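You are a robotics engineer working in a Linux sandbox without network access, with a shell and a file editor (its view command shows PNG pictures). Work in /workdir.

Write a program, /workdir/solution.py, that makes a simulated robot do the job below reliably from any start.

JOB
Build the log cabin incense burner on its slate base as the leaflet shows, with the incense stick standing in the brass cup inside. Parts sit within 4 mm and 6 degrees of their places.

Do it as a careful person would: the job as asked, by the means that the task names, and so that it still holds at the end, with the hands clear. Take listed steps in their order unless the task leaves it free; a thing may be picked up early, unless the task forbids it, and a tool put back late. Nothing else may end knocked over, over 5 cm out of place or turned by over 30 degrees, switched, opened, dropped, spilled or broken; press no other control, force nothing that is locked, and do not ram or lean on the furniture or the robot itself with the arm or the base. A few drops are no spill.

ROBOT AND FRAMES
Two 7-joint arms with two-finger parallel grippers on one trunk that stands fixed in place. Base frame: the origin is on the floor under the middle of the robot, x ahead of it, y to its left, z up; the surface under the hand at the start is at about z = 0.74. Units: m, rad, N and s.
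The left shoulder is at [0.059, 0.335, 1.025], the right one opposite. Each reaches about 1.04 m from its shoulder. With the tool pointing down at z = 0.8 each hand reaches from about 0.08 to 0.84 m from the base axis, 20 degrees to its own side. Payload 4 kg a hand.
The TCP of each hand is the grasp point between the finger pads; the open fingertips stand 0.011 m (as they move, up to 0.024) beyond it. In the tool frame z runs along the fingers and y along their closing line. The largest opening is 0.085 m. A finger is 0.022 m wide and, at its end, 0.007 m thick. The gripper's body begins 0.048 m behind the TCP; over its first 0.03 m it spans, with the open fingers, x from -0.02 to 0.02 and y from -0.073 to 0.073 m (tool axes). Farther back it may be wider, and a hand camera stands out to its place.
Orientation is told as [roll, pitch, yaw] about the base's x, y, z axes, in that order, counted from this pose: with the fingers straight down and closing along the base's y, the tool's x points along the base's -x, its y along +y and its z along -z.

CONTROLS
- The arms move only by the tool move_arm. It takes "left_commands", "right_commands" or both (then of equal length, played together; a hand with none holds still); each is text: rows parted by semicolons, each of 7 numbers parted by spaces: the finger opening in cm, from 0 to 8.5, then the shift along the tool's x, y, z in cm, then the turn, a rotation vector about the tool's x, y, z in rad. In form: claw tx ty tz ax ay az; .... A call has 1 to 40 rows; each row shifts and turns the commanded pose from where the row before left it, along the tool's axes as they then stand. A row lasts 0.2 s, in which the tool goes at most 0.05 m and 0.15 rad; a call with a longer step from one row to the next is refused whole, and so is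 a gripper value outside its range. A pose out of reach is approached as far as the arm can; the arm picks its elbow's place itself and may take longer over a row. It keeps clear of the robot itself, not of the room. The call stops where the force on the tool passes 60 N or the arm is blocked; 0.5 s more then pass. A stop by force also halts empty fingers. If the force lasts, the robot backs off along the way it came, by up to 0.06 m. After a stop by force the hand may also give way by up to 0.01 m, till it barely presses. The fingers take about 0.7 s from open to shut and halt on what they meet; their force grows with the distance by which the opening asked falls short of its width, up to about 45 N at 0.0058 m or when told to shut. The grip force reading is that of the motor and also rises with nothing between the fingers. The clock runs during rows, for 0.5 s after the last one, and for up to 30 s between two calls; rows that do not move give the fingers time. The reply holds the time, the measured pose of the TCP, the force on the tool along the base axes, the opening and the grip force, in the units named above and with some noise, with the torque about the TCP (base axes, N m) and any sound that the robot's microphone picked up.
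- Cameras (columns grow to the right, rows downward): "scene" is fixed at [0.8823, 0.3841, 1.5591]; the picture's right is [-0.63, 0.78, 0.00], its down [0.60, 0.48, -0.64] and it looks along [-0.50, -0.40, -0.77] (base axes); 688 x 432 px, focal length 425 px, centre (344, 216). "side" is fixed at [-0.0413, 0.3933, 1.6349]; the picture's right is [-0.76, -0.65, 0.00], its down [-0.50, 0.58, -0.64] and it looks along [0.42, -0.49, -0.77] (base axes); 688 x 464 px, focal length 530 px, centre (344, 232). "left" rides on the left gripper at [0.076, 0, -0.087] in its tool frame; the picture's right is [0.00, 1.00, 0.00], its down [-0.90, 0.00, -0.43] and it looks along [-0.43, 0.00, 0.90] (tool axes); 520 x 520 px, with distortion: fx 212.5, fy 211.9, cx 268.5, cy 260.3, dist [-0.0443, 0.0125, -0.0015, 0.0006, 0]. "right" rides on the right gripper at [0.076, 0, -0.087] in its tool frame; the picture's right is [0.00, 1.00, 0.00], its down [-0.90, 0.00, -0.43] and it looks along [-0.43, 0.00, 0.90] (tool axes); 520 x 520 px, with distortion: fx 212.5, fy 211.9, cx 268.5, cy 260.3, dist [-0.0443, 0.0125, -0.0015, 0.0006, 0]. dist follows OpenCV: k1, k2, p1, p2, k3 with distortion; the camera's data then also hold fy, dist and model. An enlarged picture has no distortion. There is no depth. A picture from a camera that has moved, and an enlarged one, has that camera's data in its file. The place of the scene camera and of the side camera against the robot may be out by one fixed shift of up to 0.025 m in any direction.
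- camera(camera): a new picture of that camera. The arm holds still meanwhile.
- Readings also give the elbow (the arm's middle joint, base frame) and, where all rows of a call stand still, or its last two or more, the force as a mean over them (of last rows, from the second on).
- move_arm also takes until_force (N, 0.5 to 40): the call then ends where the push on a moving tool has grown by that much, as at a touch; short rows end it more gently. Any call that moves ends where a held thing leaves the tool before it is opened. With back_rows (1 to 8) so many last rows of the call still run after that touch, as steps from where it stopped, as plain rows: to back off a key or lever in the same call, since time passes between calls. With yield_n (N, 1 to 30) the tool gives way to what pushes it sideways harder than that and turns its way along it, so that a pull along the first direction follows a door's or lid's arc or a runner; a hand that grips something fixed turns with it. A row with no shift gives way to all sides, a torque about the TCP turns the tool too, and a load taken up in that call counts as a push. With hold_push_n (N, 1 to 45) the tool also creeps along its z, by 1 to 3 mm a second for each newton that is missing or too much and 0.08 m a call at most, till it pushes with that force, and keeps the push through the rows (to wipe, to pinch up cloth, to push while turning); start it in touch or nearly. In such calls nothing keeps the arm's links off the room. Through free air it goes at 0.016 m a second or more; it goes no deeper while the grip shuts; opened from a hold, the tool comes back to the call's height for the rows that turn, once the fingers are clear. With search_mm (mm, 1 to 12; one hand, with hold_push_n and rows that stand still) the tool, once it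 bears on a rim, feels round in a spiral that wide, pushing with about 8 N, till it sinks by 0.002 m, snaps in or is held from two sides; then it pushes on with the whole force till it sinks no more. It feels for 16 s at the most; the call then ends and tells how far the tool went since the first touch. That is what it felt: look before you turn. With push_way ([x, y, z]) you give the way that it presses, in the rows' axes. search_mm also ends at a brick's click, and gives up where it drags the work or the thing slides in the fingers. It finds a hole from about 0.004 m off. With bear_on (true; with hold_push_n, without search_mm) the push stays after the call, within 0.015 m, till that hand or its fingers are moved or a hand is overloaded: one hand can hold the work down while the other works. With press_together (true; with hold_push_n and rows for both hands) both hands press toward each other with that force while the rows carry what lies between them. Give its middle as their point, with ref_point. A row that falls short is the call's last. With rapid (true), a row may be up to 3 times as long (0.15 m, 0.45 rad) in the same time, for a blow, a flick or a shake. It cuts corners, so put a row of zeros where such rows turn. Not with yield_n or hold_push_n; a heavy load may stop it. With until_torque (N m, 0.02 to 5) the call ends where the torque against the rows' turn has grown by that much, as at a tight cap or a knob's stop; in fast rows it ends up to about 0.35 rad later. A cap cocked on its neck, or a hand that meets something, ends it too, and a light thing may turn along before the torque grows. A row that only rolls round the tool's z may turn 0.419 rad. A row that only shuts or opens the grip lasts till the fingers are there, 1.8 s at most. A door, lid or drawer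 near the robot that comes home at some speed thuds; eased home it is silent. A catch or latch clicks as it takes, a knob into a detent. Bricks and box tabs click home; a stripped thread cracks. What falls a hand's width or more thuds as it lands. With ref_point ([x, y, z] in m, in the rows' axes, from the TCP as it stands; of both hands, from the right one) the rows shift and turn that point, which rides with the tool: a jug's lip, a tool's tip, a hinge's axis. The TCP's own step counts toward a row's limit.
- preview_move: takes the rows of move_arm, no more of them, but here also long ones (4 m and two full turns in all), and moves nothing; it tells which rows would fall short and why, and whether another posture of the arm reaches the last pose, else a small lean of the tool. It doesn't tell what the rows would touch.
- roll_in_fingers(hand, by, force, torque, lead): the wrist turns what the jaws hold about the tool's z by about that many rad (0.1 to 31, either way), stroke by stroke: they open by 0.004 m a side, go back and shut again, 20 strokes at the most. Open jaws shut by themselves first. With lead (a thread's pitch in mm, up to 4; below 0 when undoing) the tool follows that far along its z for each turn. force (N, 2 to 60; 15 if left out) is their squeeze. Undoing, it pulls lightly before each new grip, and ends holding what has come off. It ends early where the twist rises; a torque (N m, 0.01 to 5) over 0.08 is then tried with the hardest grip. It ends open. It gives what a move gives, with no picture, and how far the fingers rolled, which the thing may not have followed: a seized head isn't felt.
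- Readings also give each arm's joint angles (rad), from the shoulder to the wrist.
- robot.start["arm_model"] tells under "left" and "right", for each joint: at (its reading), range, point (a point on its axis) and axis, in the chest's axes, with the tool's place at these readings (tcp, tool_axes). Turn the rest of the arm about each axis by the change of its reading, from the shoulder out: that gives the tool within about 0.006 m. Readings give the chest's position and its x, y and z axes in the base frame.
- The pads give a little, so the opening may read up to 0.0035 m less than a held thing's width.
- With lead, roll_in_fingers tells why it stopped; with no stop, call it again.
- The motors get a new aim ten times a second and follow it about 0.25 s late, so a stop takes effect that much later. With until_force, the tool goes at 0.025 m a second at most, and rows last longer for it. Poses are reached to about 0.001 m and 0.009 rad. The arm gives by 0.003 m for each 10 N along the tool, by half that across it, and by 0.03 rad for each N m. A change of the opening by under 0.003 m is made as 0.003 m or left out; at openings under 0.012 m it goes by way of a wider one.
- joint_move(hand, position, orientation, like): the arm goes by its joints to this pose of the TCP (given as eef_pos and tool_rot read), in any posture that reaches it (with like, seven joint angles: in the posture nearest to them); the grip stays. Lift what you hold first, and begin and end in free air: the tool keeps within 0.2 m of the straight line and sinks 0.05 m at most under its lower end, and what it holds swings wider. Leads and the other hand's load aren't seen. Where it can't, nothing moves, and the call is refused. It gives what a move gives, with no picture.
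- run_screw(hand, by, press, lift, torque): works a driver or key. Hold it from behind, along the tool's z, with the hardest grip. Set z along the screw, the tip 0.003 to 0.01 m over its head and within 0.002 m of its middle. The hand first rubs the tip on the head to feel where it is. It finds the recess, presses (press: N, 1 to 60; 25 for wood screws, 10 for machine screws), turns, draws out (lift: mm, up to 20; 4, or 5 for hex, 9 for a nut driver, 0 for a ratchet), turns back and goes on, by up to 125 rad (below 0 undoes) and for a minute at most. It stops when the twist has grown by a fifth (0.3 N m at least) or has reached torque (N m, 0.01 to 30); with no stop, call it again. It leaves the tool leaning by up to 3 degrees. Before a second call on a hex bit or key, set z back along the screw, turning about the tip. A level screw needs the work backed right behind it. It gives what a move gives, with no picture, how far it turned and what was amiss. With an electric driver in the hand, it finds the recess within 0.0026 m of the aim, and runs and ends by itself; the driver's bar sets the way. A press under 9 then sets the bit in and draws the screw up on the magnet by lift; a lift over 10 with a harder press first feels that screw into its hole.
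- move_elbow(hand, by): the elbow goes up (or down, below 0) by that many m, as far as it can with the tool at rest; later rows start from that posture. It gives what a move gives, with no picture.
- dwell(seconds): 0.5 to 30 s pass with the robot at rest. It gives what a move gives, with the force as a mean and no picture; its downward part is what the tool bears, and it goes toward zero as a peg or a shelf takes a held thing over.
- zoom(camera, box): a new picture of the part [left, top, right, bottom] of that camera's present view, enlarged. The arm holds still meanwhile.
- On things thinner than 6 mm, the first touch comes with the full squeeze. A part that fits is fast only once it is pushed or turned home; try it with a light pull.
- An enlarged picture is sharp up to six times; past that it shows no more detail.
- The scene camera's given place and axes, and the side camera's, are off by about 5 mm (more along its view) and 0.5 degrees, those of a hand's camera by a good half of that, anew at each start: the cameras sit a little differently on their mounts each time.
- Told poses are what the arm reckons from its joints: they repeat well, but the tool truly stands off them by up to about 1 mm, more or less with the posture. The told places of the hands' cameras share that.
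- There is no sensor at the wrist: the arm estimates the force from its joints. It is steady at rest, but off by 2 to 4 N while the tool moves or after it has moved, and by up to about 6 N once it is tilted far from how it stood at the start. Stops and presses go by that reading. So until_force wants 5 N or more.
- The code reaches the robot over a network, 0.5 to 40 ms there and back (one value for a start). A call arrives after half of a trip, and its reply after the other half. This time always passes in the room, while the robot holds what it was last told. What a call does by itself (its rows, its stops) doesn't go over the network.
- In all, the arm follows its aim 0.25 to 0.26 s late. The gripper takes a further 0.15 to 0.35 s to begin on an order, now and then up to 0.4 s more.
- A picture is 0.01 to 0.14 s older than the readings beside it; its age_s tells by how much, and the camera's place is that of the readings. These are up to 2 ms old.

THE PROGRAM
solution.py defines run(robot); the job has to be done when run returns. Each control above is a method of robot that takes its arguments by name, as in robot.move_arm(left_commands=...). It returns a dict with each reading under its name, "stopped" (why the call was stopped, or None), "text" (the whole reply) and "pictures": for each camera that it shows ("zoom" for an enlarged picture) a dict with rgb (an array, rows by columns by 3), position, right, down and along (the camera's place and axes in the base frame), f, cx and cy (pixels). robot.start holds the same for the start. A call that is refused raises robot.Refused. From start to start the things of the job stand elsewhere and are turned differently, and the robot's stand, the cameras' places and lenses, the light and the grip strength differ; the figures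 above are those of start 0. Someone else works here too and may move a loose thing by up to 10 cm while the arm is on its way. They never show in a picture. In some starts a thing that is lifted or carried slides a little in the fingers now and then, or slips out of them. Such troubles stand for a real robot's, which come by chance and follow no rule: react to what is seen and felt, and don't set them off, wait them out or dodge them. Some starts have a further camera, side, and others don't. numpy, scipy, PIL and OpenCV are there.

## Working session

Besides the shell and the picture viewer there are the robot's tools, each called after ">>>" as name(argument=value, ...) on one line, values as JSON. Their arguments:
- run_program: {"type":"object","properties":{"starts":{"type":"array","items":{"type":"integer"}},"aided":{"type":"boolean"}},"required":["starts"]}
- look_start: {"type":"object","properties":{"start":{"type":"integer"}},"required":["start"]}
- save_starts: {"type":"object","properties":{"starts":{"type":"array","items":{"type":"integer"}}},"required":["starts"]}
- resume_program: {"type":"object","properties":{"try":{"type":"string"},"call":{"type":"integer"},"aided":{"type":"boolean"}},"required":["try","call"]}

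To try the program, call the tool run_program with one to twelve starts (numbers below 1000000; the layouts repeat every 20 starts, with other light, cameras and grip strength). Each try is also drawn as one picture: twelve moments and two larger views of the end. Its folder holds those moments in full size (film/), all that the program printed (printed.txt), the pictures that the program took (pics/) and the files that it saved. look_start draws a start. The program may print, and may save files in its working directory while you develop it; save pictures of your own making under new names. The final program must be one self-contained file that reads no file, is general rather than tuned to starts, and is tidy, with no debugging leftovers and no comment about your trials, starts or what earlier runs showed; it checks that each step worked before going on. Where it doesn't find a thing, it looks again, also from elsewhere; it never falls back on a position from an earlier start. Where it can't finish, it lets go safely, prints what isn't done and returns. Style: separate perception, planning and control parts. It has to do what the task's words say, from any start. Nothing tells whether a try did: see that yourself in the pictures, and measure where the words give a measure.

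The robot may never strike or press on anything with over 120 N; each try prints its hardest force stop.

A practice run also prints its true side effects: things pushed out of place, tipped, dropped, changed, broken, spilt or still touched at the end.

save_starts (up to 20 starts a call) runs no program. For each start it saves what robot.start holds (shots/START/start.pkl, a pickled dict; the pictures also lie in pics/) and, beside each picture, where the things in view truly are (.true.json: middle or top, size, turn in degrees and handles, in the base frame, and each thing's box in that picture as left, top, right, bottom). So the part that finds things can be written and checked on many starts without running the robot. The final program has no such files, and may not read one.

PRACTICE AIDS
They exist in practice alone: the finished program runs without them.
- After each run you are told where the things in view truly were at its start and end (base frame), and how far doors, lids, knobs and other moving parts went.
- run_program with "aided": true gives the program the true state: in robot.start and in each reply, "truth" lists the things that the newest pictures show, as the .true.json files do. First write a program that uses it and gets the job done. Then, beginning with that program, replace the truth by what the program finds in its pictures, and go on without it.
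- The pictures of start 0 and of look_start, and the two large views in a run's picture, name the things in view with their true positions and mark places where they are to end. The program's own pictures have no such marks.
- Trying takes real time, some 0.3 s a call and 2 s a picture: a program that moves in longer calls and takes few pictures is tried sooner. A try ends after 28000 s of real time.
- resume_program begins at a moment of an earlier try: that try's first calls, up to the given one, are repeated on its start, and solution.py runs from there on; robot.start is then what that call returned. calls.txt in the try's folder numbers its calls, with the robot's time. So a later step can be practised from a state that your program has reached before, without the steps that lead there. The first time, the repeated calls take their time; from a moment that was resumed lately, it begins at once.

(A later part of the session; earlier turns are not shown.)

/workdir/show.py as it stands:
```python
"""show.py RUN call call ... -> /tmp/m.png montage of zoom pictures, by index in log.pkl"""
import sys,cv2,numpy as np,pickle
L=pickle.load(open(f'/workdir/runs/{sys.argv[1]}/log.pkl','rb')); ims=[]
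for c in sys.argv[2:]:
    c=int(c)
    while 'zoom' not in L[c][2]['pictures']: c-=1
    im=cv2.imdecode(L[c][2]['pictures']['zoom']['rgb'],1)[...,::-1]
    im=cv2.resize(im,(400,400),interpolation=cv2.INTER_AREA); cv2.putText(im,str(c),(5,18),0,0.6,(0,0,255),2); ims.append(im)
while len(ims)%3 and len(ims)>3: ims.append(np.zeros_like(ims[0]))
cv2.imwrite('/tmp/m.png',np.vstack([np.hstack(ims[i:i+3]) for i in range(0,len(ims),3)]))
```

>>> run_program(starts=[42,45,55,59,40,43,47,57], aided=true)

```text
start 42: the program ran to its end; ended at 516 s after 349 calls; force stops 0; side effects: none; picture: runs/022_start42/film.png
truly, at the start (base frame, m): slate base middle [0.502, 0.068, 0.754], turned 114.0 degrees; incense stick middle [0.566, -0.104, 0.755], turned 27.0 degrees; short notched log middle [0.35, -0.152, 0.753], turned 9.0 degrees; long notched log middle [0.275, 0.296, 0.753], turned -100.0 degrees; short notched log middle [0.313, -0.227, 0.753], turned -1.0 degrees; long notched log middle [0.338, 0.351, 0.753], turned -94.0 degrees; short notched log middle [0.34, -0.27, 0.753], turned 0.0 degrees; long notched log middle [0.399, 0.356, 0.753], turned -93.0 degrees; short notched log middle [0.303, -0.438, 0.753], turned 78.0 degrees; long notched log middle [0.46, 0.357, 0.753], turned -84.0 degrees; cabin gable middle [0.521, 0.347, 0.772], turned -89.0 degrees; cabin gable middle [0.581, 0.431, 0.772], turned -93.0 degrees; cabin doorway middle [0.271, 0.116, 0.768], turned -101.0 degrees; cabin roof middle [0.556, -0.284, 0.786], turned -103.0 degrees; stone chimney middle [0.315, -0.046, 0.757], turned -165.0 degrees
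truly, at the end (base frame, m): slate base middle [0.502, 0.068, 0.754], turned 114.0 degrees; short notched log middle [0.519, -0.001, 0.769], turned 24.0 degrees; long notched log middle [0.444, 0.042, 0.782], turned -66.0 degrees; short notched log middle [0.52, -0.002, 0.795], turned 24.0 degrees; long notched log middle [0.445, 0.041, 0.808], turned 114.0 degrees; short notched log middle [0.462, 0.126, 0.795], turned 24.0 degrees; long notched log middle [0.536, 0.083, 0.782], turned 114.0 degrees; short notched log middle [0.461, 0.127, 0.769], turned 24.0 degrees; long notched log middle [0.537, 0.082, 0.808], turned -66.0 degrees; cabin gable middle [0.52, -0.002, 0.84], turned -155.0 degrees; cabin gable middle [0.462, 0.126, 0.84], turned -156.0 degrees; cabin doorway middle [0.564, 0.095, 0.784], turned 114.0 degrees; cabin roof middle [0.491, 0.063, 0.861], turned -66.0 degrees; stone chimney middle [0.491, 0.064, 0.91], turned -156.0 degrees
the incense stick does not go into its place; looking again
the cabin is built
END t=516 real=759 cpu=63 calls=349

start 45: the program ran to its end; ended at 490 s after 331 calls; force stops 0; side effects: none; picture: runs/022_start45/film.png
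truly, at the start (base frame, m): slate base middle [0.538, -0.089, 0.754], turned -92.0 degrees; incense stick middle [0.299, 0.088, 0.755], turned 25.0 degrees; short notched log middle [0.334, -0.138, 0.753], turned 165.0 degrees; long notched log middle [0.291, 0.252, 0.753], turned -84.0 degrees; short notched log middle [0.329, -0.248, 0.753], turned -11.0 degrees; long notched log middle [0.342, 0.23, 0.753], turned -90.0 degrees; short notched log middle [0.272, -0.461, 0.753], turned -100.0 degrees; long notched log middle [0.41, 0.232, 0.753], turned -89.0 degrees; short notched log middle [0.38, -0.452, 0.753], turned 89.0 degrees; long notched log middle [0.462, 0.219, 0.753], turned -90.0 degrees; cabin gable middle [0.533, 0.267, 0.772], turned -93.0 degrees; cabin gable middle [0.604, 0.181, 0.772], turned 111.0 degrees; cabin doorway middle [0.235, 0.255, 0.768], turned 92.0 degrees; cabin roof middle [0.544, -0.361, 0.786], turned -100.0 degrees; stone chimney middle [0.382, -0.055, 0.757], turned -67.0 degrees; log cabin leaflet middle [0.787, 0.063, 0.873], turned -84.0 degrees
truly, at the end (base frame, m): slate base middle [0.538, -0.089, 0.754], turned -92.0 degrees; incense stick middle [0.552, -0.089, 0.774], turned 46.0 degrees; short notched log middle [0.554, -0.02, 0.769], turned 178.0 degrees; long notched log middle [0.502, -0.087, 0.808], turned -92.0 degrees; short notched log middle [0.55, -0.159, 0.769], turned -2.0 degrees; long notched log middle [0.602, -0.09, 0.808], turned -92.0 degrees; short notched log middle [0.55, -0.159, 0.795], turned 178.0 degrees; long notched log middle [0.602, -0.091, 0.782], turned 88.0 degrees; short notched log middle [0.555, -0.019, 0.795], turned 178.0 degrees; long notched log middle [0.502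, -0.088, 0.782], turned -92.0 degrees; cabin gable middle [0.55, -0.159, 0.84], turned 178.0 degrees; cabin gable middle [0.554, -0.019, 0.84], turned 178.0 degrees; cabin doorway middle [0.472, -0.086, 0.784], turned -92.0 degrees; cabin roof middle [0.552, -0.088, 0.861], turned -92.0 degrees; stone chimney middle [0.551, -0.088, 0.91], turned -91.0 degrees
the incense stick does not sit in the fingers as it should; looking again
the cabin is built
END t=490 real=726 cpu=74 calls=331

start 55: the program ran to its end; ended at 673 s after 401 calls; force stops 0; side effects: none; picture: runs/022_start55/film.png
truly, at the start (base frame, m): slate base middle [0.53, -0.046, 0.754], turned 179.0 degrees; incense stick middle [0.31, -0.037, 0.755], turned 82.0 degrees; short notched log middle [0.524, -0.239, 0.753], turned -166.0 degrees; long notched log middle [0.28, 0.23, 0.753], turned -90.0 degrees; short notched log middle [0.337, -0.324, 0.753], turned 1.0 degrees; long notched log middle [0.229, 0.229, 0.753], turned 90.0 degrees; short notched log middle [0.316, -0.368, 0.753], turned 0.0 degrees; long notched log middle [0.402, 0.183, 0.753], turned -94.0 degrees; short notched log middle [0.445, -0.491, 0.753], turned 67.0 degrees; long notched log middle [0.345, 0.256, 0.753], turned 93.0 degrees; cabin gable middle [0.465, 0.214, 0.772], turned 84.0 degrees; cabin gable middle [0.611, 0.267, 0.772], turned 39.0 degrees; cabin doorway middle [0.29, -0.186, 0.768], turned -35.0 degrees; cabin roof middle [0.648, -0.382, 0.786], turned -1.0 degrees; stone chimney middle [0.341, -0.121, 0.757], turned 126.0 degrees
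truly, at the end (base frame, m): slate base middle [0.53, -0.046, 0.754], turned 179.0 degrees; incense stick middle [0.529, -0.06, 0.774], turned 122.0 degrees; short notched log middle [0.6, -0.061, 0.769], turned -91.0 degrees; long notched log middle [0.531, -0.009, 0.782], turned 179.0 degrees; short notched log middle [0.46, -0.057, 0.795], turned 89.0 degrees; long notched log middle [0.532, -0.009, 0.808], turned -1.0 degrees; short notched log middle [0.6, -0.061, 0.795], turned 88.0 degrees; long notched log middle [0.529, -0.109, 0.808], turned 179.0 degrees; short notched log middle [0.46, -0.057, 0.769], turned 89.0 degrees; long notched log middle [0.529, -0.11, 0.782], turned -1.0 degrees; cabin gable middle [0.461, -0.057, 0.84], turned 89.0 degrees; cabin gable middle [0.601, -0.061, 0.84], turned 89.0 degrees; cabin doorway middle [0.532, 0.021, 0.784], turned 179.0 degrees; cabin roof middle [0.531, -0.059, 0.861], turned -2.0 degrees; stone chimney middle [0.531, -0.058, 0.91], turned 178.0 degrees
the cabin is built
END t=673 real=1085 cpu=139 calls=401

start 59: the program ran to its end; ended at 1031 s after 650 calls; force stops 0; side effects: none; picture: runs/022_start59/film.png
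truly, at the start (base frame, m): slate base middle [0.605, -0.035, 0.754], turned -92.0 degrees; incense stick middle [0.447, -0.074, 0.755], turned 63.0 degrees; short notched log middle [0.417, -0.194, 0.753], turned -1.0 degrees; long notched log middle [0.372, 0.297, 0.753], turned -94.0 degrees; short notched log middle [0.435, -0.26, 0.753], turned -9.0 degrees; long notched log middle [0.444, 0.334, 0.753], turned -100.0 degrees; short notched log middle [0.479, -0.336, 0.753], turned 16.0 degrees; long notched log middle [0.523, 0.281, 0.753], turned -91.0 degrees; short notched log middle [0.543, -0.504, 0.753], turned -142.0 degrees; long notched log middle [0.566, 0.28, 0.753], turned -90.0 degrees; cabin gable middle [0.744, 0.184, 0.772], turned 66.0 degrees; cabin gable middle [0.683, 0.336, 0.772], turned 4.0 degrees; cabin doorway middle [0.428, 0.136, 0.768], turned -33.0 degrees; cabin roof middle [0.692, -0.288, 0.786], turned -89.0 degrees; stone chimney middle [0.447, 0.068, 0.757], turned 31.0 degrees; log cabin leaflet middle [0.904, -0.024, 0.873], turned -92.0 degrees
truly, at the end (base frame, m): slate base middle [0.605, -0.035, 0.754], turned -92.0 degrees; incense stick middle [0.62, -0.035, 0.774], turned 97.0 degrees; short notched log middle [0.622, 0.034, 0.769], turned -3.0 degrees; long notched log middle [0.67, -0.038, 0.782], turned 88.0 degrees; short notched log middle [0.623, 0.034, 0.795], turned 178.0 degrees; long notched log middle [0.57, -0.034, 0.782], turned -92.0 degrees; short notched log middle [0.617, -0.105, 0.769], turned -2.0 degrees; long notched log middle [0.671, -0.038, 0.808], turned 88.0 degrees; short notched log middle [0.618, -0.106, 0.795], turned 178.0 degrees; long notched log middle [0.571, -0.035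, 0.808], turned -92.0 degrees; cabin gable middle [0.62, -0.108, 0.84], turned -2.0 degrees; cabin gable middle [0.623, 0.033, 0.84], turned -1.0 degrees; cabin doorway middle [0.539, -0.031, 0.784], turned -92.0 degrees; cabin roof middle [0.712, -0.081, 0.836], turned -93.0 degrees; stone chimney middle [0.447, 0.068, 0.757], turned 31.0 degrees
the short log slipped out of the fingers; looking again
the short log is not where it was; looking again
the gable slipped out of the fingers; looking again
the gable slipped out of the fingers; looking again
the cabin is not where it was; looking again
stopped: the incense stick was not found
not done: incense stick, roof, chimney
END t=1031 real=1573 cpu=243 calls=650

start 40: the program ran to its end; ended at 462 s after 318 calls; force stops 0; side effects: none; picture: runs/022_start40/film.png
truly, at the start (base frame, m): slate base middle [0.531, -0.054, 0.754], turned -95.0 degrees; incense stick middle [0.321, -0.001, 0.755], turned 43.0 degrees; short notched log middle [0.254, -0.284, 0.753], turned -74.0 degrees; long notched log middle [0.272, 0.312, 0.753], turned -79.0 degrees; short notched log middle [0.376, -0.32, 0.753], turned 35.0 degrees; long notched log middle [0.35, 0.298, 0.753], turned -84.0 degrees; short notched log middle [0.468, -0.514, 0.753], turned 17.0 degrees; long notched log middle [0.414, 0.238, 0.753], turned -91.0 degrees; short notched log middle [0.319, -0.121, 0.753], turned -2.0 degrees; long notched log middle [0.463, 0.228, 0.753], turned -93.0 degrees; cabin gable middle [0.535, 0.234, 0.772], turned -85.0 degrees; cabin gable middle [0.614, 0.242, 0.772], turned -103.0 degrees; cabin doorway middle [0.359, 0.109, 0.768], turned 119.0 degrees; cabin roof middle [0.572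, -0.286, 0.786], turned -178.0 degrees; stone chimney middle [0.249, 0.051, 0.757], turned 133.0 degrees; log cabin leaflet middle [0.799, -0.04, 0.873], turned -90.0 degrees
truly, at the end (base frame, m): slate base middle [0.531, -0.054, 0.754], turned -95.0 degrees; incense stick middle [0.544, -0.056, 0.774], turned 66.0 degrees; short notched log middle [0.55, 0.014, 0.795], turned -5.0 degrees; long notched log middle [0.495, -0.051, 0.782], turned -94.0 degrees; short notched log middle [0.539, -0.125, 0.795], turned -4.0 degrees; long notched log middle [0.594, -0.059, 0.782], turned -94.0 degrees; short notched log middle [0.55, 0.015, 0.769], turned -4.0 degrees; long notched log middle [0.495, -0.052, 0.808], turned -95.0 degrees; short notched log middle [0.539, -0.125, 0.769], turned -4.0 degrees; long notched log middle [0.595, -0.06, 0.808], turned -95.0 degrees; cabin gable middle [0.55, 0.014, 0.84], turned 176.0 degrees; cabin gable middle [0.539, -0.125, 0.84], turned 175.0 degrees; cabin doorway middle [0.465, -0.049, 0.784], turned -96.0 degrees; cabin roof middle [0.545, -0.056, 0.861], turned -94.0 degrees; stone chimney middle [0.545, -0.056, 0.91], turned 86.0 degrees
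the chimney is not where it was; looking again
the cabin is built
END t=462 real=674 cpu=65 calls=318

start 43: the program ran to its end; ended at 743 s after 445 calls; force stops 0; side effects: none; picture: runs/022_start43/film.png
truly, at the start (base frame, m): slate base middle [0.549, -0.085, 0.754], turned -98.0 degrees; incense stick middle [0.361, -0.149, 0.755], turned -35.0 degrees; short notched log middle [0.407, -0.507, 0.753], turned 99.0 degrees; long notched log middle [0.354, 0.155, 0.753], turned -87.0 degrees; short notched log middle [0.418, -0.286, 0.753], turned -7.0 degrees; long notched log middle [0.428, 0.172, 0.753], turned -92.0 degrees; short notched log middle [0.436, -0.37, 0.753], turned -11.0 degrees; long notched log middle [0.52, 0.227, 0.753], turned -88.0 degrees; short notched log middle [0.528, -0.541, 0.753], turned 150.0 degrees; long notched log middle [0.566, 0.23, 0.753], turned -90.0 degrees; cabin gable middle [0.806, 0.252, 0.772], turned 93.0 degrees; cabin gable middle [0.678, 0.229, 0.772], turned 160.0 degrees; cabin doorway middle [0.709, 0.054, 0.768], turned -54.0 degrees; cabin roof middle [0.64, -0.34, 0.786], turned -90.0 degrees; stone chimney middle [0.481, 0.079, 0.757], turned 170.0 degrees; log cabin leaflet middle [0.868, -0.078, 0.873], turned -86.0 degrees
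truly, at the end (base frame, m): slate base middle [0.549, -0.085, 0.754], turned -98.0 degrees; incense stick middle [0.563, -0.086, 0.774], turned 106.0 degrees; short notched log middle [0.572, -0.017, 0.769], turned 172.0 degrees; long notched log middle [0.513, -0.079, 0.782], turned -98.0 degrees; short notched log middle [0.572, -0.017, 0.795], turned -8.0 degrees; long notched log middle [0.612, -0.093, 0.808], turned 82.0 degrees; short notched log middle [0.553, -0.156, 0.795], turned -8.0 degrees; long notched log middle [0.513, -0.08, 0.808], turned -98.0 degrees; short notched log middle [0.553, -0.156, 0.769], turned 172.0 degrees; long notched log middle [0.612, -0.093, 0.782], turned -98.0 degrees; cabin gable middle [0.553, -0.156, 0.84], turned 172.0 degrees; cabin gable middle [0.572, -0.017, 0.84], turned 172.0 degrees; cabin doorway middle [0.484, -0.076, 0.784], turned -98.0 degrees; cabin roof middle [0.562, -0.086, 0.861], turned -98.0 degrees; stone chimney middle [0.562, -0.086, 0.91], turned 172.0 degrees
the incense stick may not sit right; looking again
the long log slipped out of the fingers; looking again
the long log slipped out of the fingers; looking again
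the cabin is built
END t=743 real=1141 cpu=169 calls=445

start 47: the program ran to its end; ended at 658 s after 400 calls; force stops 0; side effects: none; picture: runs/022_start47/film.png
truly, at the start (base frame, m): slate base middle [0.557, -0.069, 0.754], turned 5.0 degrees; incense stick middle [0.313, 0.061, 0.755], turned -114.0 degrees; short notched log middle [0.362, -0.216, 0.753], turned -178.0 degrees; long notched log middle [0.322, 0.205, 0.753], turned -100.0 degrees; short notched log middle [0.432, -0.313, 0.753], turned 9.0 degrees; long notched log middle [0.389, 0.219, 0.753], turned -93.0 degrees; short notched log middle [0.44, -0.399, 0.753], turned 159.0 degrees; long notched log middle [0.458, 0.251, 0.753], turned -93.0 degrees; short notched log middle [0.399, -0.525, 0.753], turned -125.0 degrees; long notched log middle [0.513, 0.226, 0.753], turned -91.0 degrees; cabin gable middle [0.656, 0.353, 0.772], turned 15.0 degrees; cabin gable middle [0.613, 0.221, 0.772], turned -125.0 degrees; cabin doorway middle [0.377, 0.022, 0.768], turned 70.0 degrees; cabin roof middle [0.649, -0.329, 0.786], turned -81.0 degrees; stone chimney middle [0.363, -0.14, 0.757], turned -147.0 degrees; log cabin leaflet middle [0.84, 0.024, 0.873], turned -94.0 degrees
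truly, at the end (base frame, m): slate base middle [0.557, -0.069, 0.754], turned 5.0 degrees; incense stick middle [0.557, -0.056, 0.774], turned -97.0 degrees; short notched log middle [0.487, -0.061, 0.769], turned 95.0 degrees; long notched log middle [0.561, -0.105, 0.782], turned -175.0 degrees; short notched log middle [0.487, -0.061, 0.795], turned 95.0 degrees; long notched log middle [0.551, -0.006, 0.782], turned -175.0 degrees; short notched log middle [0.626, -0.05, 0.769], turned -85.0 degrees; long notched log middle [0.552, -0.006, 0.808], turned 5.0 degrees; short notched log middle [0.626, -0.049, 0.795], turned -85.0 degrees; long notched log middle [0.561, -0.105, 0.808], turned -175.0 degrees; cabin gable middle [0.486, -0.061, 0.84], turned -85.0 degrees; cabin gable middle [0.627, -0.05, 0.84], turned -85.0 degrees; cabin doorway middle [0.564, -0.135, 0.784], turned 5.0 degrees; cabin roof middle [0.556, -0.055, 0.861], turned 5.0 degrees; stone chimney middle [0.556, -0.056, 0.91], turned -176.0 degrees
the gable slipped out of the fingers; looking again
the gable slipped out of the fingers; looking again
the cabin is built
END t=658 real=995 cpu=119 calls=400

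start 57: the program ran to its end; ended at 506 s after 329 calls; force stops 0; side effects: none; picture: runs/022_start57/film.png
truly, at the start (base frame, m): slate base middle [0.524, -0.015, 0.754], turned 152.0 degrees; incense stick middle [0.3, -0.021, 0.755], turned -75.0 degrees; short notched log middle [0.376, -0.208, 0.753], turned 0.0 degrees; long notched log middle [0.306, 0.217, 0.753], turned -90.0 degrees; short notched log middle [0.373, -0.263, 0.753], turned 169.0 degrees; long notched log middle [0.385, 0.302, 0.753], turned -79.0 degrees; short notched log middle [0.496, -0.345, 0.753], turned 82.0 degrees; long notched log middle [0.457, 0.399, 0.753], turned 84.0 degrees; short notched log middle [0.391, -0.392, 0.753], turned -95.0 degrees; long notched log middle [0.518, 0.351, 0.753], turned 93.0 degrees; cabin gable middle [0.604, 0.222, 0.772], turned -68.0 degrees; cabin gable middle [0.763, 0.343, 0.772], turned 16.0 degrees; cabin doorway middle [0.316, -0.097, 0.768], turned -60.0 degrees; cabin roof middle [0.701, -0.37, 0.786], turned -166.0 degrees; stone chimney middle [0.489, 0.203, 0.757], turned -48.0 degrees; log cabin leaflet middle [0.801, 0.053, 0.873], turned -89.0 degrees
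truly, at the end (base frame, m): slate base middle [0.524, -0.015, 0.754], turned 152.0 degrees; incense stick middle [0.519, -0.027, 0.774], turned 7.0 degrees; short notched log middle [0.58, -0.061, 0.769], turned 62.0 degrees; long notched log middle [0.495, -0.071, 0.808], turned 152.0 degrees; short notched log middle [0.456, 0.005, 0.769], turned -118.0 degrees; long notched log middle [0.542, 0.017, 0.808], turned 152.0 degrees; short notched log middle [0.58, -0.06, 0.795], turned 62.0 degrees; long notched log middle [0.541, 0.017, 0.782], turned -28.0 degrees; short notched log middle [0.456, 0.005, 0.795], turned -118.0 degrees; long notched log middle [0.495, -0.072, 0.782], turned -28.0 degrees; cabin gable middle [0.456, 0.005, 0.84], turned -118.0 degrees; cabin gable middle [0.58, -0.06, 0.84], turned 63.0 degrees; cabin doorway middle [0.556, 0.044, 0.784], turned 152.0 degrees; cabin roof middle [0.519, -0.028, 0.861], turned 152.0 degrees; stone chimney middle [0.518, -0.027, 0.91], turned -28.0 degrees
the long log slipped out of the fingers; looking again
the cabin is built
END t=506 real=771 cpu=78 calls=329
```

```bash
cd /workdir && grep "TROUBLE\|DROP\|INSPECT\|HANDOVER\|handed\|LANDING\|PUSH\|PICK.*\(none\|rNone\|r[1-9]\)\|move.*False\|reviewed\|MOVED" runs/022_start59/trace.txt | cut -c1-200; grep -A24 "PICK.*roof" runs/022_start59/trace.txt | cut -c1-170 | head -50
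```

```text
 218.3 #144 TROUBLE the short log slipped out of the fingers [457 -225 857] 2.1s after grasp ['stopped in row 7 (right hand): the held thing left the tool; the comma']
 236.8 #159 INSPECT 7s True short log 0.91 [446 -209 753] r0; TRUE short [446 -210 753] y-10.0 t180
 236.8 #159 reviewed 11s built 6 missing []
 248.2 #163 TROUBLE the short log is not where it was [446 -209 753] 32.0s after grasp []
 266.8 #178 INSPECT 9s True short log 0.98 [398 -289 754] r2 up[0.00 0.71 0.71]; TRUE short [398 -290 754] y-9.0 t135
 266.8 #178 reviewed 13s built 6 missing [] short log 0.98 [398 -289 754] r2 up[0.00 0.71 0.71];
 266.8 #178 PICK 0s none 216
 266.8 #178 PICK 2s none 10280
 266.8 #178 PICK 1s right short log 0.98 [398 -289 754] r2 up[0.00 0.71 0.71]; of 3360 z [-0.25 0.04 -0.97] open 42 cost 2.3
 290.6 #185 HANDOVER from right
 314.1 #197 handed to left [427 -146 904] [0.07 -0.45 -0.89]
 317.3 #198 LANDING 0s short log 1.00 [420 -150 753] r0;
 323.9 #202   move left False stopped in row 1 (left hand): the force on the tool changed by as much as was asked; the c left [-0.2 0.6 -2.1] 0.1deg F [-1.9 -2.1 2.8] gap 26.0 sq 20
 342.1 #211 INSPECT 9s True short log 0.78 [420 -149 753] r0; TRUE None
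 480.4 #306 TROUBLE the gable slipped out of the fingers [736 184 895] 1.8s after grasp ['stopped in row 6 (left hand): the held thing left the tool; the comman']
 500.1 #321 INSPECT 4s True gable 0.89 [740 186 771] r0; TRUE cabin [741 186 772] y63.0 t0
 500.1 #321 reviewed 8s built 11 missing []
 515.5 #329 TROUBLE the gable slipped out of the fingers [737 184 892] 1.6s after grasp ['stopped in row 6 (left hand): the held thing left the tool; the comman']
 534.2 #344 INSPECT 5s True gable 0.94 [743 188 772] r0; TRUE cabin [743 187 772] y66.0 t0
 534.2 #344 reviewed 8s built 11 missing []
 571.5 #370    MOVED incense stick 1.00 [618 -35 774] rNone up[0.01 0.01 1.00];
 579.9 #376 INSPECT 4s True incense stick 0.73 [618 -35 774] rNone up[0.01 0.01 1.00]; TRUE incense [619 -35 774] y97.0 t0
 579.9 #376 reviewed 6s built 12 missing []
 619.0 #396 TROUBLE the cabin is not where it was [619 -34 741] 12.0s after grasp []
 630.9 #405    MOVED doorway 1.00 [538 -30 785] rNone up[0.00 0.01 1.00];
 630.9 #405    MOVED gable 1.00 [621 36 840] rNone up[0.01 -0.00 1.00];
 630.9 #405    MOVED gable 1.00 [615 -103 841] rNone up[0.01 -0.00 1.00];
 630.9 #405    MOVED incense stick 1.00 [618 -34 774] rNone up[0.00 0.01 1.00];
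 642.6 #411 INSPECT 5s False roof 0.32 [618 -33 862] rNone up[0.00 0.01 1.00]; TRUE cabin [712 -81 836] y-93.0 t50
 658.4 #417 INSPECT 9s True doorway 0.84 [538 -30 785] rNone up[0.00 0.01 1.00]; TRUE cabin [539 -31 784] y-92.0 t0
 673.2 #423 INSPECT 2s True gable 0.71 [621 36 840] rNone up[0.01 -0.00 1.00]; TRUE cabin [623 33 840] y-1.0 t0
 680.6 #429 INSPECT 2s True gable 0.45 [615 -103 841] rNone up[0.01 -0.00 1.00]; TRUE cabin [620 -108 840] y-2.0 t0
 680.6 #429 reviewed 29s built 11 missing ['roof', 'incense stick']
 690.4 #437    MOVED gable 1.00 [622 36 840] rNone up[0.00 -0.00 1.00];
 690.4 #437    MOVED gable 1.00 [616 -104 840] rNone up[0.00 -0.00 1.00];
 705.7 #443 INSPECT 3s False gable 0.44 [640 -205 772] r0; TRUE cabin [620 -108 840] y-2.0 t0
 716.8 #449 INSPECT 3s True gable 0.69 [622 36 840] rNone up[0.00 -0.00 1.00]; TRUE cabin [623 33 840] y-1.0 t0
 724.8 #455 INSPECT 2s True gable 0.48 [616 -104 840] rNone up[0.00 -0.00 1.00]; TRUE cabin [620 -108 840] y-2.0 t0
 724.8 #455 reviewed 20s built 11 missing ['roof', 'incense stick']
 734.4 #463 reviewed 4s built 11 missing ['roof', 'incense stick']
 755.8 #477 INSPECT 3s False incense stick 0.12 [619 -34 774] rNone up[0.00 0.00 1.00]; TRUE incense [620 -35 774] y97.0 t0
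 755.8 #477 reviewed 6s built 11 missing ['roof', 'incense stick']
 771.5 #486 reviewed 4s built 11 missing ['roof', 'incense stick']
 786.8 #495 reviewed 3s built 11 missing ['roof', 'incense stick']
 799.8 #504 reviewed 3s built 11 missing ['roof', 'incense stick']
 814.5 #513 reviewed 3s built 11 missing ['roof', 'incense stick']
 826.0 #521 reviewed 3s built 11 missing ['roof', 'incense stick']
 838.1 #530 reviewed 3s built 11 missing ['roof', 'incense stick']
 848.7 #538 reviewed 3s built 11 missing ['roof', 'incense stick']
 869.0 #552 INSPECT 3s False incense stick 0.00 [619 -34 774] rNone up[0.00 0.00 1.00]; TRUE incense [620 -35 774] y97.0 t0
 869.0 #552 reviewed 7s built 11 missing ['roof', 'incense stick']
 880.5 #560 reviewed 2s built 11 missing ['roof', 'incense stick']
 894.9 #569 reviewed 3s built 11 missing ['roof', 'incense stick']
 907.9 #578 reviewed 3s built 11 missing ['roof', 'incense stick']
 919.6 #587 reviewed 3s built 11 missing ['roof', 'incense stick']
 931.1 #595    MOVED gable 1.00 [622 36 840] rNone up[0.00 -0.00 1.00];
 931.1 #595    MOVED gable 1.00 [616 -104 840] rNone up[0.00 -0.00 1.00];
 950.3 #601 INSPECT 3s False gable 0.00 [589 -112 825] r0; TRUE cabin [620 -108 840] y-2.0 t0
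 961.2 #607 INSPECT 3s True gable 0.69 [622 36 840] rNone up[0.00 -0.00 1.00]; TRUE cabin [623 33 840] y-1.0 t0
 969.0 #613 INSPECT 3s True gable 0.49 [616 -104 840] rNone up[0.00 -0.00 1.00]; TRUE cabin [620 -108 840] y-2.0 t0
 969.0 #613 reviewed 24s built 11 missing ['roof', 'incense stick']
 983.6 #622 reviewed 3s built 11 missing ['roof', 'incense stick']
 998.1 #631 reviewed 4s built 11 missing ['roof', 'incense stick']
1013.1 #640 reviewed 3s built 11 missing ['roof', 'incense stick']
1026.2 #649 reviewed 3s built 11 missing ['roof', 'incense stick']
 579.9 #376 PICK 0s right roof 0.93 [692 -287 785] r0; of 12 z [0.00 -0.00 -1.00] open 46 cost 1.0
 595.3 #379    fit sight_cabin slate base s0.95 n251 d [0.3 0.9 0.9] [0.1 0.0 0.1]
 601.7 #381    fit fit_with_ret roof s0.93 n280 d [0.0 -0.0 0.8] [-0.0 0.0 0.1]
 602.9 #383    fit fit_with_ret roof s0.94 n262 d [0.1 -0.3 0.4] [-0.0 0.0 -0.0]
 605.1 #384   move right True  left [0.1 1.0 -0.2] 0.3deg F [-0.7 0.2 2.5] gap 45.9 sq 0
 607.0 #385   grasp #18 gap 31.9 sq 21
 607.0 #386    fit sight_load roof s0.95 n202 d [-1.1 -0.4 0.1] [0.3 -0.2 0.1]
 607.0 #386    fit sight_load roof s0.95 n202 d [-1.1 -0.4 0.1] [0.3 -0.2 0.1]
 607.0 #386    fit fit_with_ret roof s0.95 n201 d [-1.1 -0.4 0.1] [0.3 -0.1 0.1]
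 612.5 #388    fit sight_load roof s0.96 n201 d [-0.0 -0.0 0.1] [-0.0 0.1 0.0]
 612.5 #388    fit sight_load roof s0.96 n201 d [-0.0 -0.0 0.1] [-0.0 0.1 0.0]
 612.5 #388    fit fit_with_ret roof s0.96 n201 d [-0.0 -0.0 0.1] [-0.0 0.1 0.0]
 612.5 #389    fit sight_cabin slate base s0.00 n0 d [0.0 0.0 0.0] [0.0 0.0 0.0]
 614.5 #391    fit sight_load roof s0.97 n200 d [0.0 0.0 -0.0] [0.0 0.0 0.0]
 614.5 #391    fit sight_load roof s0.97 n200 d [0.0 0.0 -0.0] [-0.0 0.0 0.0]
 614.5 #391    fit fit_with_ret roof s0.97 n201 d [0.0 0.0 -0.0] [-0.0 -0.0 0.0]
 614.5 #392    fit sight_cabin slate base s0.00 n0 d [0.0 0.0 0.0] [0.0 0.0 0.0]
 616.4 #393   move right True  left [0.1 -0.3 0.1] 0.4deg F [-1.0 0.2 0.9] gap 31.9 sq 21
 619.0 #396    fit sight_cabin slate base s0.19 n66 d [0.3 -0.9 -0.0] [0.0 -0.0 -0.4]
 619.0 #396 TROUBLE the cabin is not where it was [619 -34 741] 12.0s after grasp []
 620.4 #397 REVIEW [619 -34]
 630.9 #405    fit fitted slate base s0.13 n737 d [0.3 1.1 0.0] [-0.0 0.0 0.3]
 630.9 #405    MOVED doorway 1.00 [538 -30 785] rNone up[0.00 0.01 1.00];
 630.9 #405    MOVED gable 1.00 [621 36 840] rNone up[0.01 -0.00 1.00];
 630.9 #405    MOVED gable 1.00 [615 -103 841] rNone up[0.01 -0.00 1.00];
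```

```bash
cd /workdir && for s in 42 45 43; do echo == $s; grep -A32 -m1 "PICK" runs/022_start$s/trace.txt | cut -c1-170 | grep -v "fit_with_ret incense stick s0.[0-7]. n" | head -34; done
```

```text
== 42
  53.0 #30 PICK 0s left incense stick 0.84 [565 -103 755] r0; of 240 z [0.00 -0.00 -1.00] open 28 cost 0.5
  72.2 #32    fit fit_with_ret incense stick s0.97 n88 d [0.3 -1.9 0.0] [-0.0 -0.0 0.3]
  73.5 #34    fit fit_with_ret incense stick s0.95 n131 d [0.1 0.0 -0.1] [0.0 0.0 -0.4]
  75.1 #35   move left True  left [0.0 0.4 0.1] 0.4deg F [1.0 1.1 -0.7] gap 28.1 sq 0
  76.4 #36   grasp #1 gap 13.6 sq 26
  76.4 #37    fit sight_load incense stick s0.54 n69 d [-0.3 0.2 0.2] [-0.1 -0.2 0.0]
  76.4 #37    fit sight_load incense stick s0.53 n70 d [-0.4 0.2 0.3] [-0.1 -0.1 0.0]
  80.2 #39    fit sight_load incense stick s0.61 n70 d [-0.2 -0.1 0.2] [0.1 -0.3 -0.0]
  80.2 #39    fit sight_load incense stick s0.61 n70 d [-0.3 -0.1 0.3] [0.1 -0.2 -0.0]
  80.2 #40    fit sight_cabin slate base s0.98 n381 d [-0.1 -0.2 -0.3] [-0.0 0.0 -0.1]
  82.9 #42    fit sight_load incense stick s0.52 n69 d [-0.0 0.0 0.0] [0.1 0.1 -0.0]
  82.9 #42    fit sight_load incense stick s0.52 n70 d [-0.1 0.0 0.0] [0.0 0.1 -0.0]
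  82.9 #43    fit sight_cabin slate base s0.98 n666 d [0.2 0.1 0.1] [-0.0 -0.0 0.0]
  87.4 #44   move left False stopped in row 17 (left hand): the force on the tool changed by as much as was asked; the  left [-2.3 -2.7 -16.5] 8.7deg F [-1.8 -0.3 -0.5] g
  89.1 #46    fit sight_load incense stick s0.28 n83 d [0.1 0.3 -0.1] [-0.1 0.2 0.1]
  89.1 #46    fit sight_load incense stick s0.53 n95 d [4.9 0.5 -10.6] [-0.2 2.0 0.3]
  89.1 #47    fit sight_cabin slate base s0.97 n307 d [-0.1 0.3 -0.1] [0.0 -0.0 -0.0]
  91.1 #48   move left False stopped in row 5 (left hand): the force on the tool changed by as much as was asked; the c left [-11.5 11.3 -26.2] 40.5deg F [-0.7 -0.4 -0.5]
  94.2 #49   move left True  left [-3.7 5.2 -10.1] 1.2deg F [1.9 -4.1 13.5] gap 13.6 sq 27
  94.2 #50    fit sight_load incense stick s0.28 n91 d [-0.9 -1.1 0.6] [0.1 -0.6 -0.6]
  94.2 #50    fit sight_load incense stick s0.28 n93 d [-1.6 -1.2 2.3] [0.1 -0.1 -0.7]
  94.2 #51    fit sight_cabin slate base s0.96 n304 d [0.3 -0.2 -0.0] [-0.0 -0.0 0.0]
  97.6 #52   move left False stopped in row 11 (left hand): the force on the tool changed by as much as was asked; the  left [2.6 1.0 -5.3] 0.4deg F [1.0 1.4 -1.7] gap 13
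  98.9 #53 TROUBLE the incense stick does not go into its place [486 64 788] 22.5s after grasp []
  98.9 #53 LANDING 0s incense stick 1.00 [390 -60 755] r0;
 101.9 #55    fit sight_load incense stick s0.13 n70 d [2.3 0.1 0.9] [-0.0 0.1 0.0]
 101.9 #55    fit sight_load incense stick s0.86 n68 d [-4.9 -0.0 -3.3] [-0.3 -2.9 -0.0]
 101.9 #55    fit fit_with_ret incense stick s0.85 n67 d [-4.4 -0.0 -4.1] [-0.6 -3.6 -0.1]
== 45
  56.4 #30 PICK 0s right incense stick 0.84 [299 88 755] r0; of 240 z [-0.00 -0.00 -1.00] open 28 cost 1.1
  77.8 #33    fit fit_with_ret incense stick s0.83 n90 d [0.3 -0.7 -0.1] [-0.0 0.0 1.3]
  80.8 #36   move right True  left [-0.1 0.7 0.3] 0.3deg F [0.0 -0.8 1.8] gap 28.4 sq 0
  82.1 #37   grasp #1 gap 13.6 sq 17
  82.1 #38    fit sight_load incense stick s0.18 n68 d [0.4 -0.1 0.4] [0.0 -0.1 -0.0]
  82.1 #38    fit sight_load incense stick s0.19 n69 d [0.1 -0.1 0.8] [0.0 0.1 -0.0]
  83.6 #39 TROUBLE the incense stick does not sit in the fingers as it should [300 88 777] 1.5s after grasp []
  84.7 #40 REVIEW [300 88]
  98.8 #49    stray 2s incense stick -> incense stick 0.94 [298 88 755] rNone up[-0.01 0.02 -1.00];
 106.5 #55    stray 1s incense stick -> incense stick 0.96 [299 88 755] rNone up[-0.00 0.01 1.00];
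 106.5 #55    explain incense stick 0.95 [299 88 755] r0;
 106.5 #55 INSPECT 2s True incense stick 0.95 [299 88 755] r0; TRUE incense [299 88 755] y25.0 t0
 106.5 #55 reviewed 4s built 0 missing []
 106.5 #55 PICK 0s left incense stick 0.95 [299 88 755] r0; of 240 z [-0.00 0.00 -1.00] open 28 cost 1.1
 110.5 #57    fit fit_with_ret incense stick s0.91 n87 d [0.2 -0.2 -0.2] [0.0 0.0 -3.5]
 113.5 #60   move left True  left [-0.2 -0.5 -0.3] 0.2deg F [0.0 0.2 -0.5] gap 27.6 sq 0
 114.6 #61   grasp #2 gap 14.0 sq 17
 114.6 #62    fit sight_load incense stick s0.52 n67 d [0.2 0.1 0.5] [0.0 -0.2 0.0]
 114.6 #62    fit sight_load incense stick s0.53 n68 d [-0.1 0.1 1.0] [0.0 0.1 0.0]
 119.2 #64    fit sight_load incense stick s0.78 n67 d [-0.1 0.0 0.1] [0.1 -0.1 -0.0]
 119.2 #64    fit sight_load incense stick s0.78 n67 d [-0.2 0.0 0.2] [0.1 -0.0 -0.0]
 119.2 #65    fit sight_cabin slate base s0.97 n335 d [0.2 -0.1 -0.1] [-0.0 0.1 0.0]
 120.9 #67    fit sight_load incense stick s0.64 n66 d [-0.0 -0.0 -0.1] [-0.0 0.1 -0.0]
 120.9 #67    fit sight_load incense stick s0.64 n66 d [0.0 -0.0 -0.1] [-0.0 0.1 -0.0]
 120.9 #68    fit sight_cabin slate base s0.98 n254 d [0.2 0.1 0.0] [-0.0 0.0 -0.1]
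 122.7 #69   move left True  left [0.3 0.1 -0.7] 0.3deg F [-0.4 1.0 0.5] gap 14.0 sq 17
 125.6 #72    fit sight_cabin slate base s0.98 n378 d [-0.2 0.1 0.3] [0.0 0.0 0.0]
== 43
  56.9 #30 PICK 0s left incense stick 0.85 [361 -150 755] r0; of 240 z [-0.00 -0.00 -1.00] open 28 cost 0.6
  74.4 #32    fit fit_with_ret incense stick s0.97 n90 d [-1.3 0.8 0.1] [-0.0 -0.0 -1.8]
  75.8 #34    fit fit_with_ret incense stick s0.87 n136 d [0.1 -0.2 0.1] [-0.0 0.0 2.7]
  77.4 #35   move left True  left [-0.8 -0.3 0.4] 0.4deg F [0.6 0.1 -0.7] gap 27.9 sq 0
  79.3 #36   grasp #1 gap 14.1 sq 16
  79.3 #37    fit sight_load incense stick s0.56 n64 d [-0.5 0.0 -0.4] [-0.1 0.4 0.0]
  79.3 #37    fit sight_load incense stick s0.57 n64 d [-0.3 0.0 -0.7] [-0.1 0.2 -0.0]
  84.5 #39    fit sight_load incense stick s0.58 n50 d [0.3 -0.2 -0.1] [0.2 -0.5 -0.0]
  84.5 #39    fit sight_load incense stick s0.57 n51 d [0.5 -0.3 -1.4] [0.2 -0.7 -0.0]
  84.5 #40    fit sight_cabin slate base s0.99 n305 d [0.3 -0.2 -0.2] [-0.0 -0.1 -0.1]
  86.2 #42    fit sight_load incense stick s0.56 n48 d [0.1 0.1 -0.1] [0.0 -0.3 0.0]
  86.2 #42    fit sight_load incense stick s0.56 n49 d [0.4 0.0 -1.5] [-0.0 -0.5 0.0]
  86.2 #43    fit sight_cabin slate base s0.99 n295 d [-0.2 -0.3 -0.0] [-0.0 -0.0 0.0]
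  88.1 #44   move left True  left [-0.4 -0.6 0.1] 0.5deg F [-0.1 -0.4 -0.6] gap 14.1 sq 15
  90.8 #47    fit sight_cabin slate base s0.97 n426 d [0.0 0.3 0.0] [0.0 0.0 -0.0]
  90.8 #47    explain incense stick 0.25 [561 -87 774] rNone up[0.00 0.00 1.00];
  90.8 #47 TROUBLE the incense stick may not sit right [551 -86 808] 11.5s after grasp []
  92.3 #48 REVIEW [551 -86]
 106.6 #57    fit fitted slate base s0.94 n1787 d [0.5 0.1 -0.2] [0.0 0.0 -0.0]
 106.6 #57    MOVED incense stick 1.00 [562 -87 774] rNone up[0.00 0.00 1.00];
 106.6 #57    MOVED chimney 0.64 [480 78 758] r0;
 106.6 #57    stray 2s chimney -> chimney 0.77 [481 78 757] rNone up[0.03 -0.01 1.00];
 121.0 #64    stray 4s chimney -> chimney 0.94 [480 78 758] rNone up[-0.00 -0.01 -1.00];
 121.0 #64    explain chimney 0.93 [480 78 758] r0;
 121.0 #64 INSPECT 5s True chimney 0.93 [480 78 758] r0; TRUE stone [481 79 757] y170.0 t0
 121.0 #64    stray 2s incense stick -> incense stick 0.79 [544 -83 770] rNone up[0.71 -0.17 0.68];
 136.1 #66   move right True  left [1.0 0.7 5.9] 0.5deg F [-0.2 0.3 0.4] gap 85.1 sq 0
 139.7 #71    stray 3s incense stick -> incense stick 0.88 [544 -83 771] rNone up[0.04 0.75 -0.66];
 139.7 #71    explain incense stick 0.79 [544 -83 771] rNone up[0.00 0.75 -0.66];
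 139.7 #71 INSPECT 3s True incense stick 0.79 [544 -83 771] rNone up[0.00 0.75 -0.66]; TRUE incense [544 -83 771] y119.0 t131
```

```bash
cd /workdir && export OMP_NUM_THREADS=1 && sed -n '/#39 /,/#43 /p' runs/022_start43/trace.txt | cut -c1-130; python3 show.py 022_start43 37 39 42 && cp /tmp/m.png /tmp/a.png && python3 show.py 022_start45 38 62 64 && cp /tmp/m.png /tmp/b.png && python3 show.py 022_start42 37 42 46 && python3 -c "
import cv2,numpy as np
cv2.imwrite('/tmp/m.png',np.vstack([cv2.imread(f'/tmp/{n}.png') for n in 'abm']))"
```

```text
  84.5 #39    fit sight_load incense stick s0.58 n50 d [0.3 -0.2 -0.1] [0.2 -0.5 -0.0]
  84.5 #39    fit sight_load incense stick s0.57 n51 d [0.5 -0.3 -1.4] [0.2 -0.7 -0.0]
  84.5 #39    fit fit_with_ret incense stick s0.60 n45 d [2.8 -0.3 -11.3] [1.1 -4.3 0.4]
  84.5 #40    fit sight_cabin slate base s0.99 n305 d [0.3 -0.2 -0.2] [-0.0 -0.1 -0.1]
  86.2 #42    fit sight_load incense stick s0.56 n48 d [0.1 0.1 -0.1] [0.0 -0.3 0.0]
  86.2 #42    fit sight_load incense stick s0.56 n49 d [0.4 0.0 -1.5] [-0.0 -0.5 0.0]
  86.2 #42    fit fit_with_ret incense stick s0.53 n43 d [1.6 -0.0 -7.6] [0.5 -2.7 0.3]
  86.2 #43    fit sight_cabin slate base s0.99 n295 d [-0.2 -0.3 -0.0] [-0.0 -0.0 0.0]
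```

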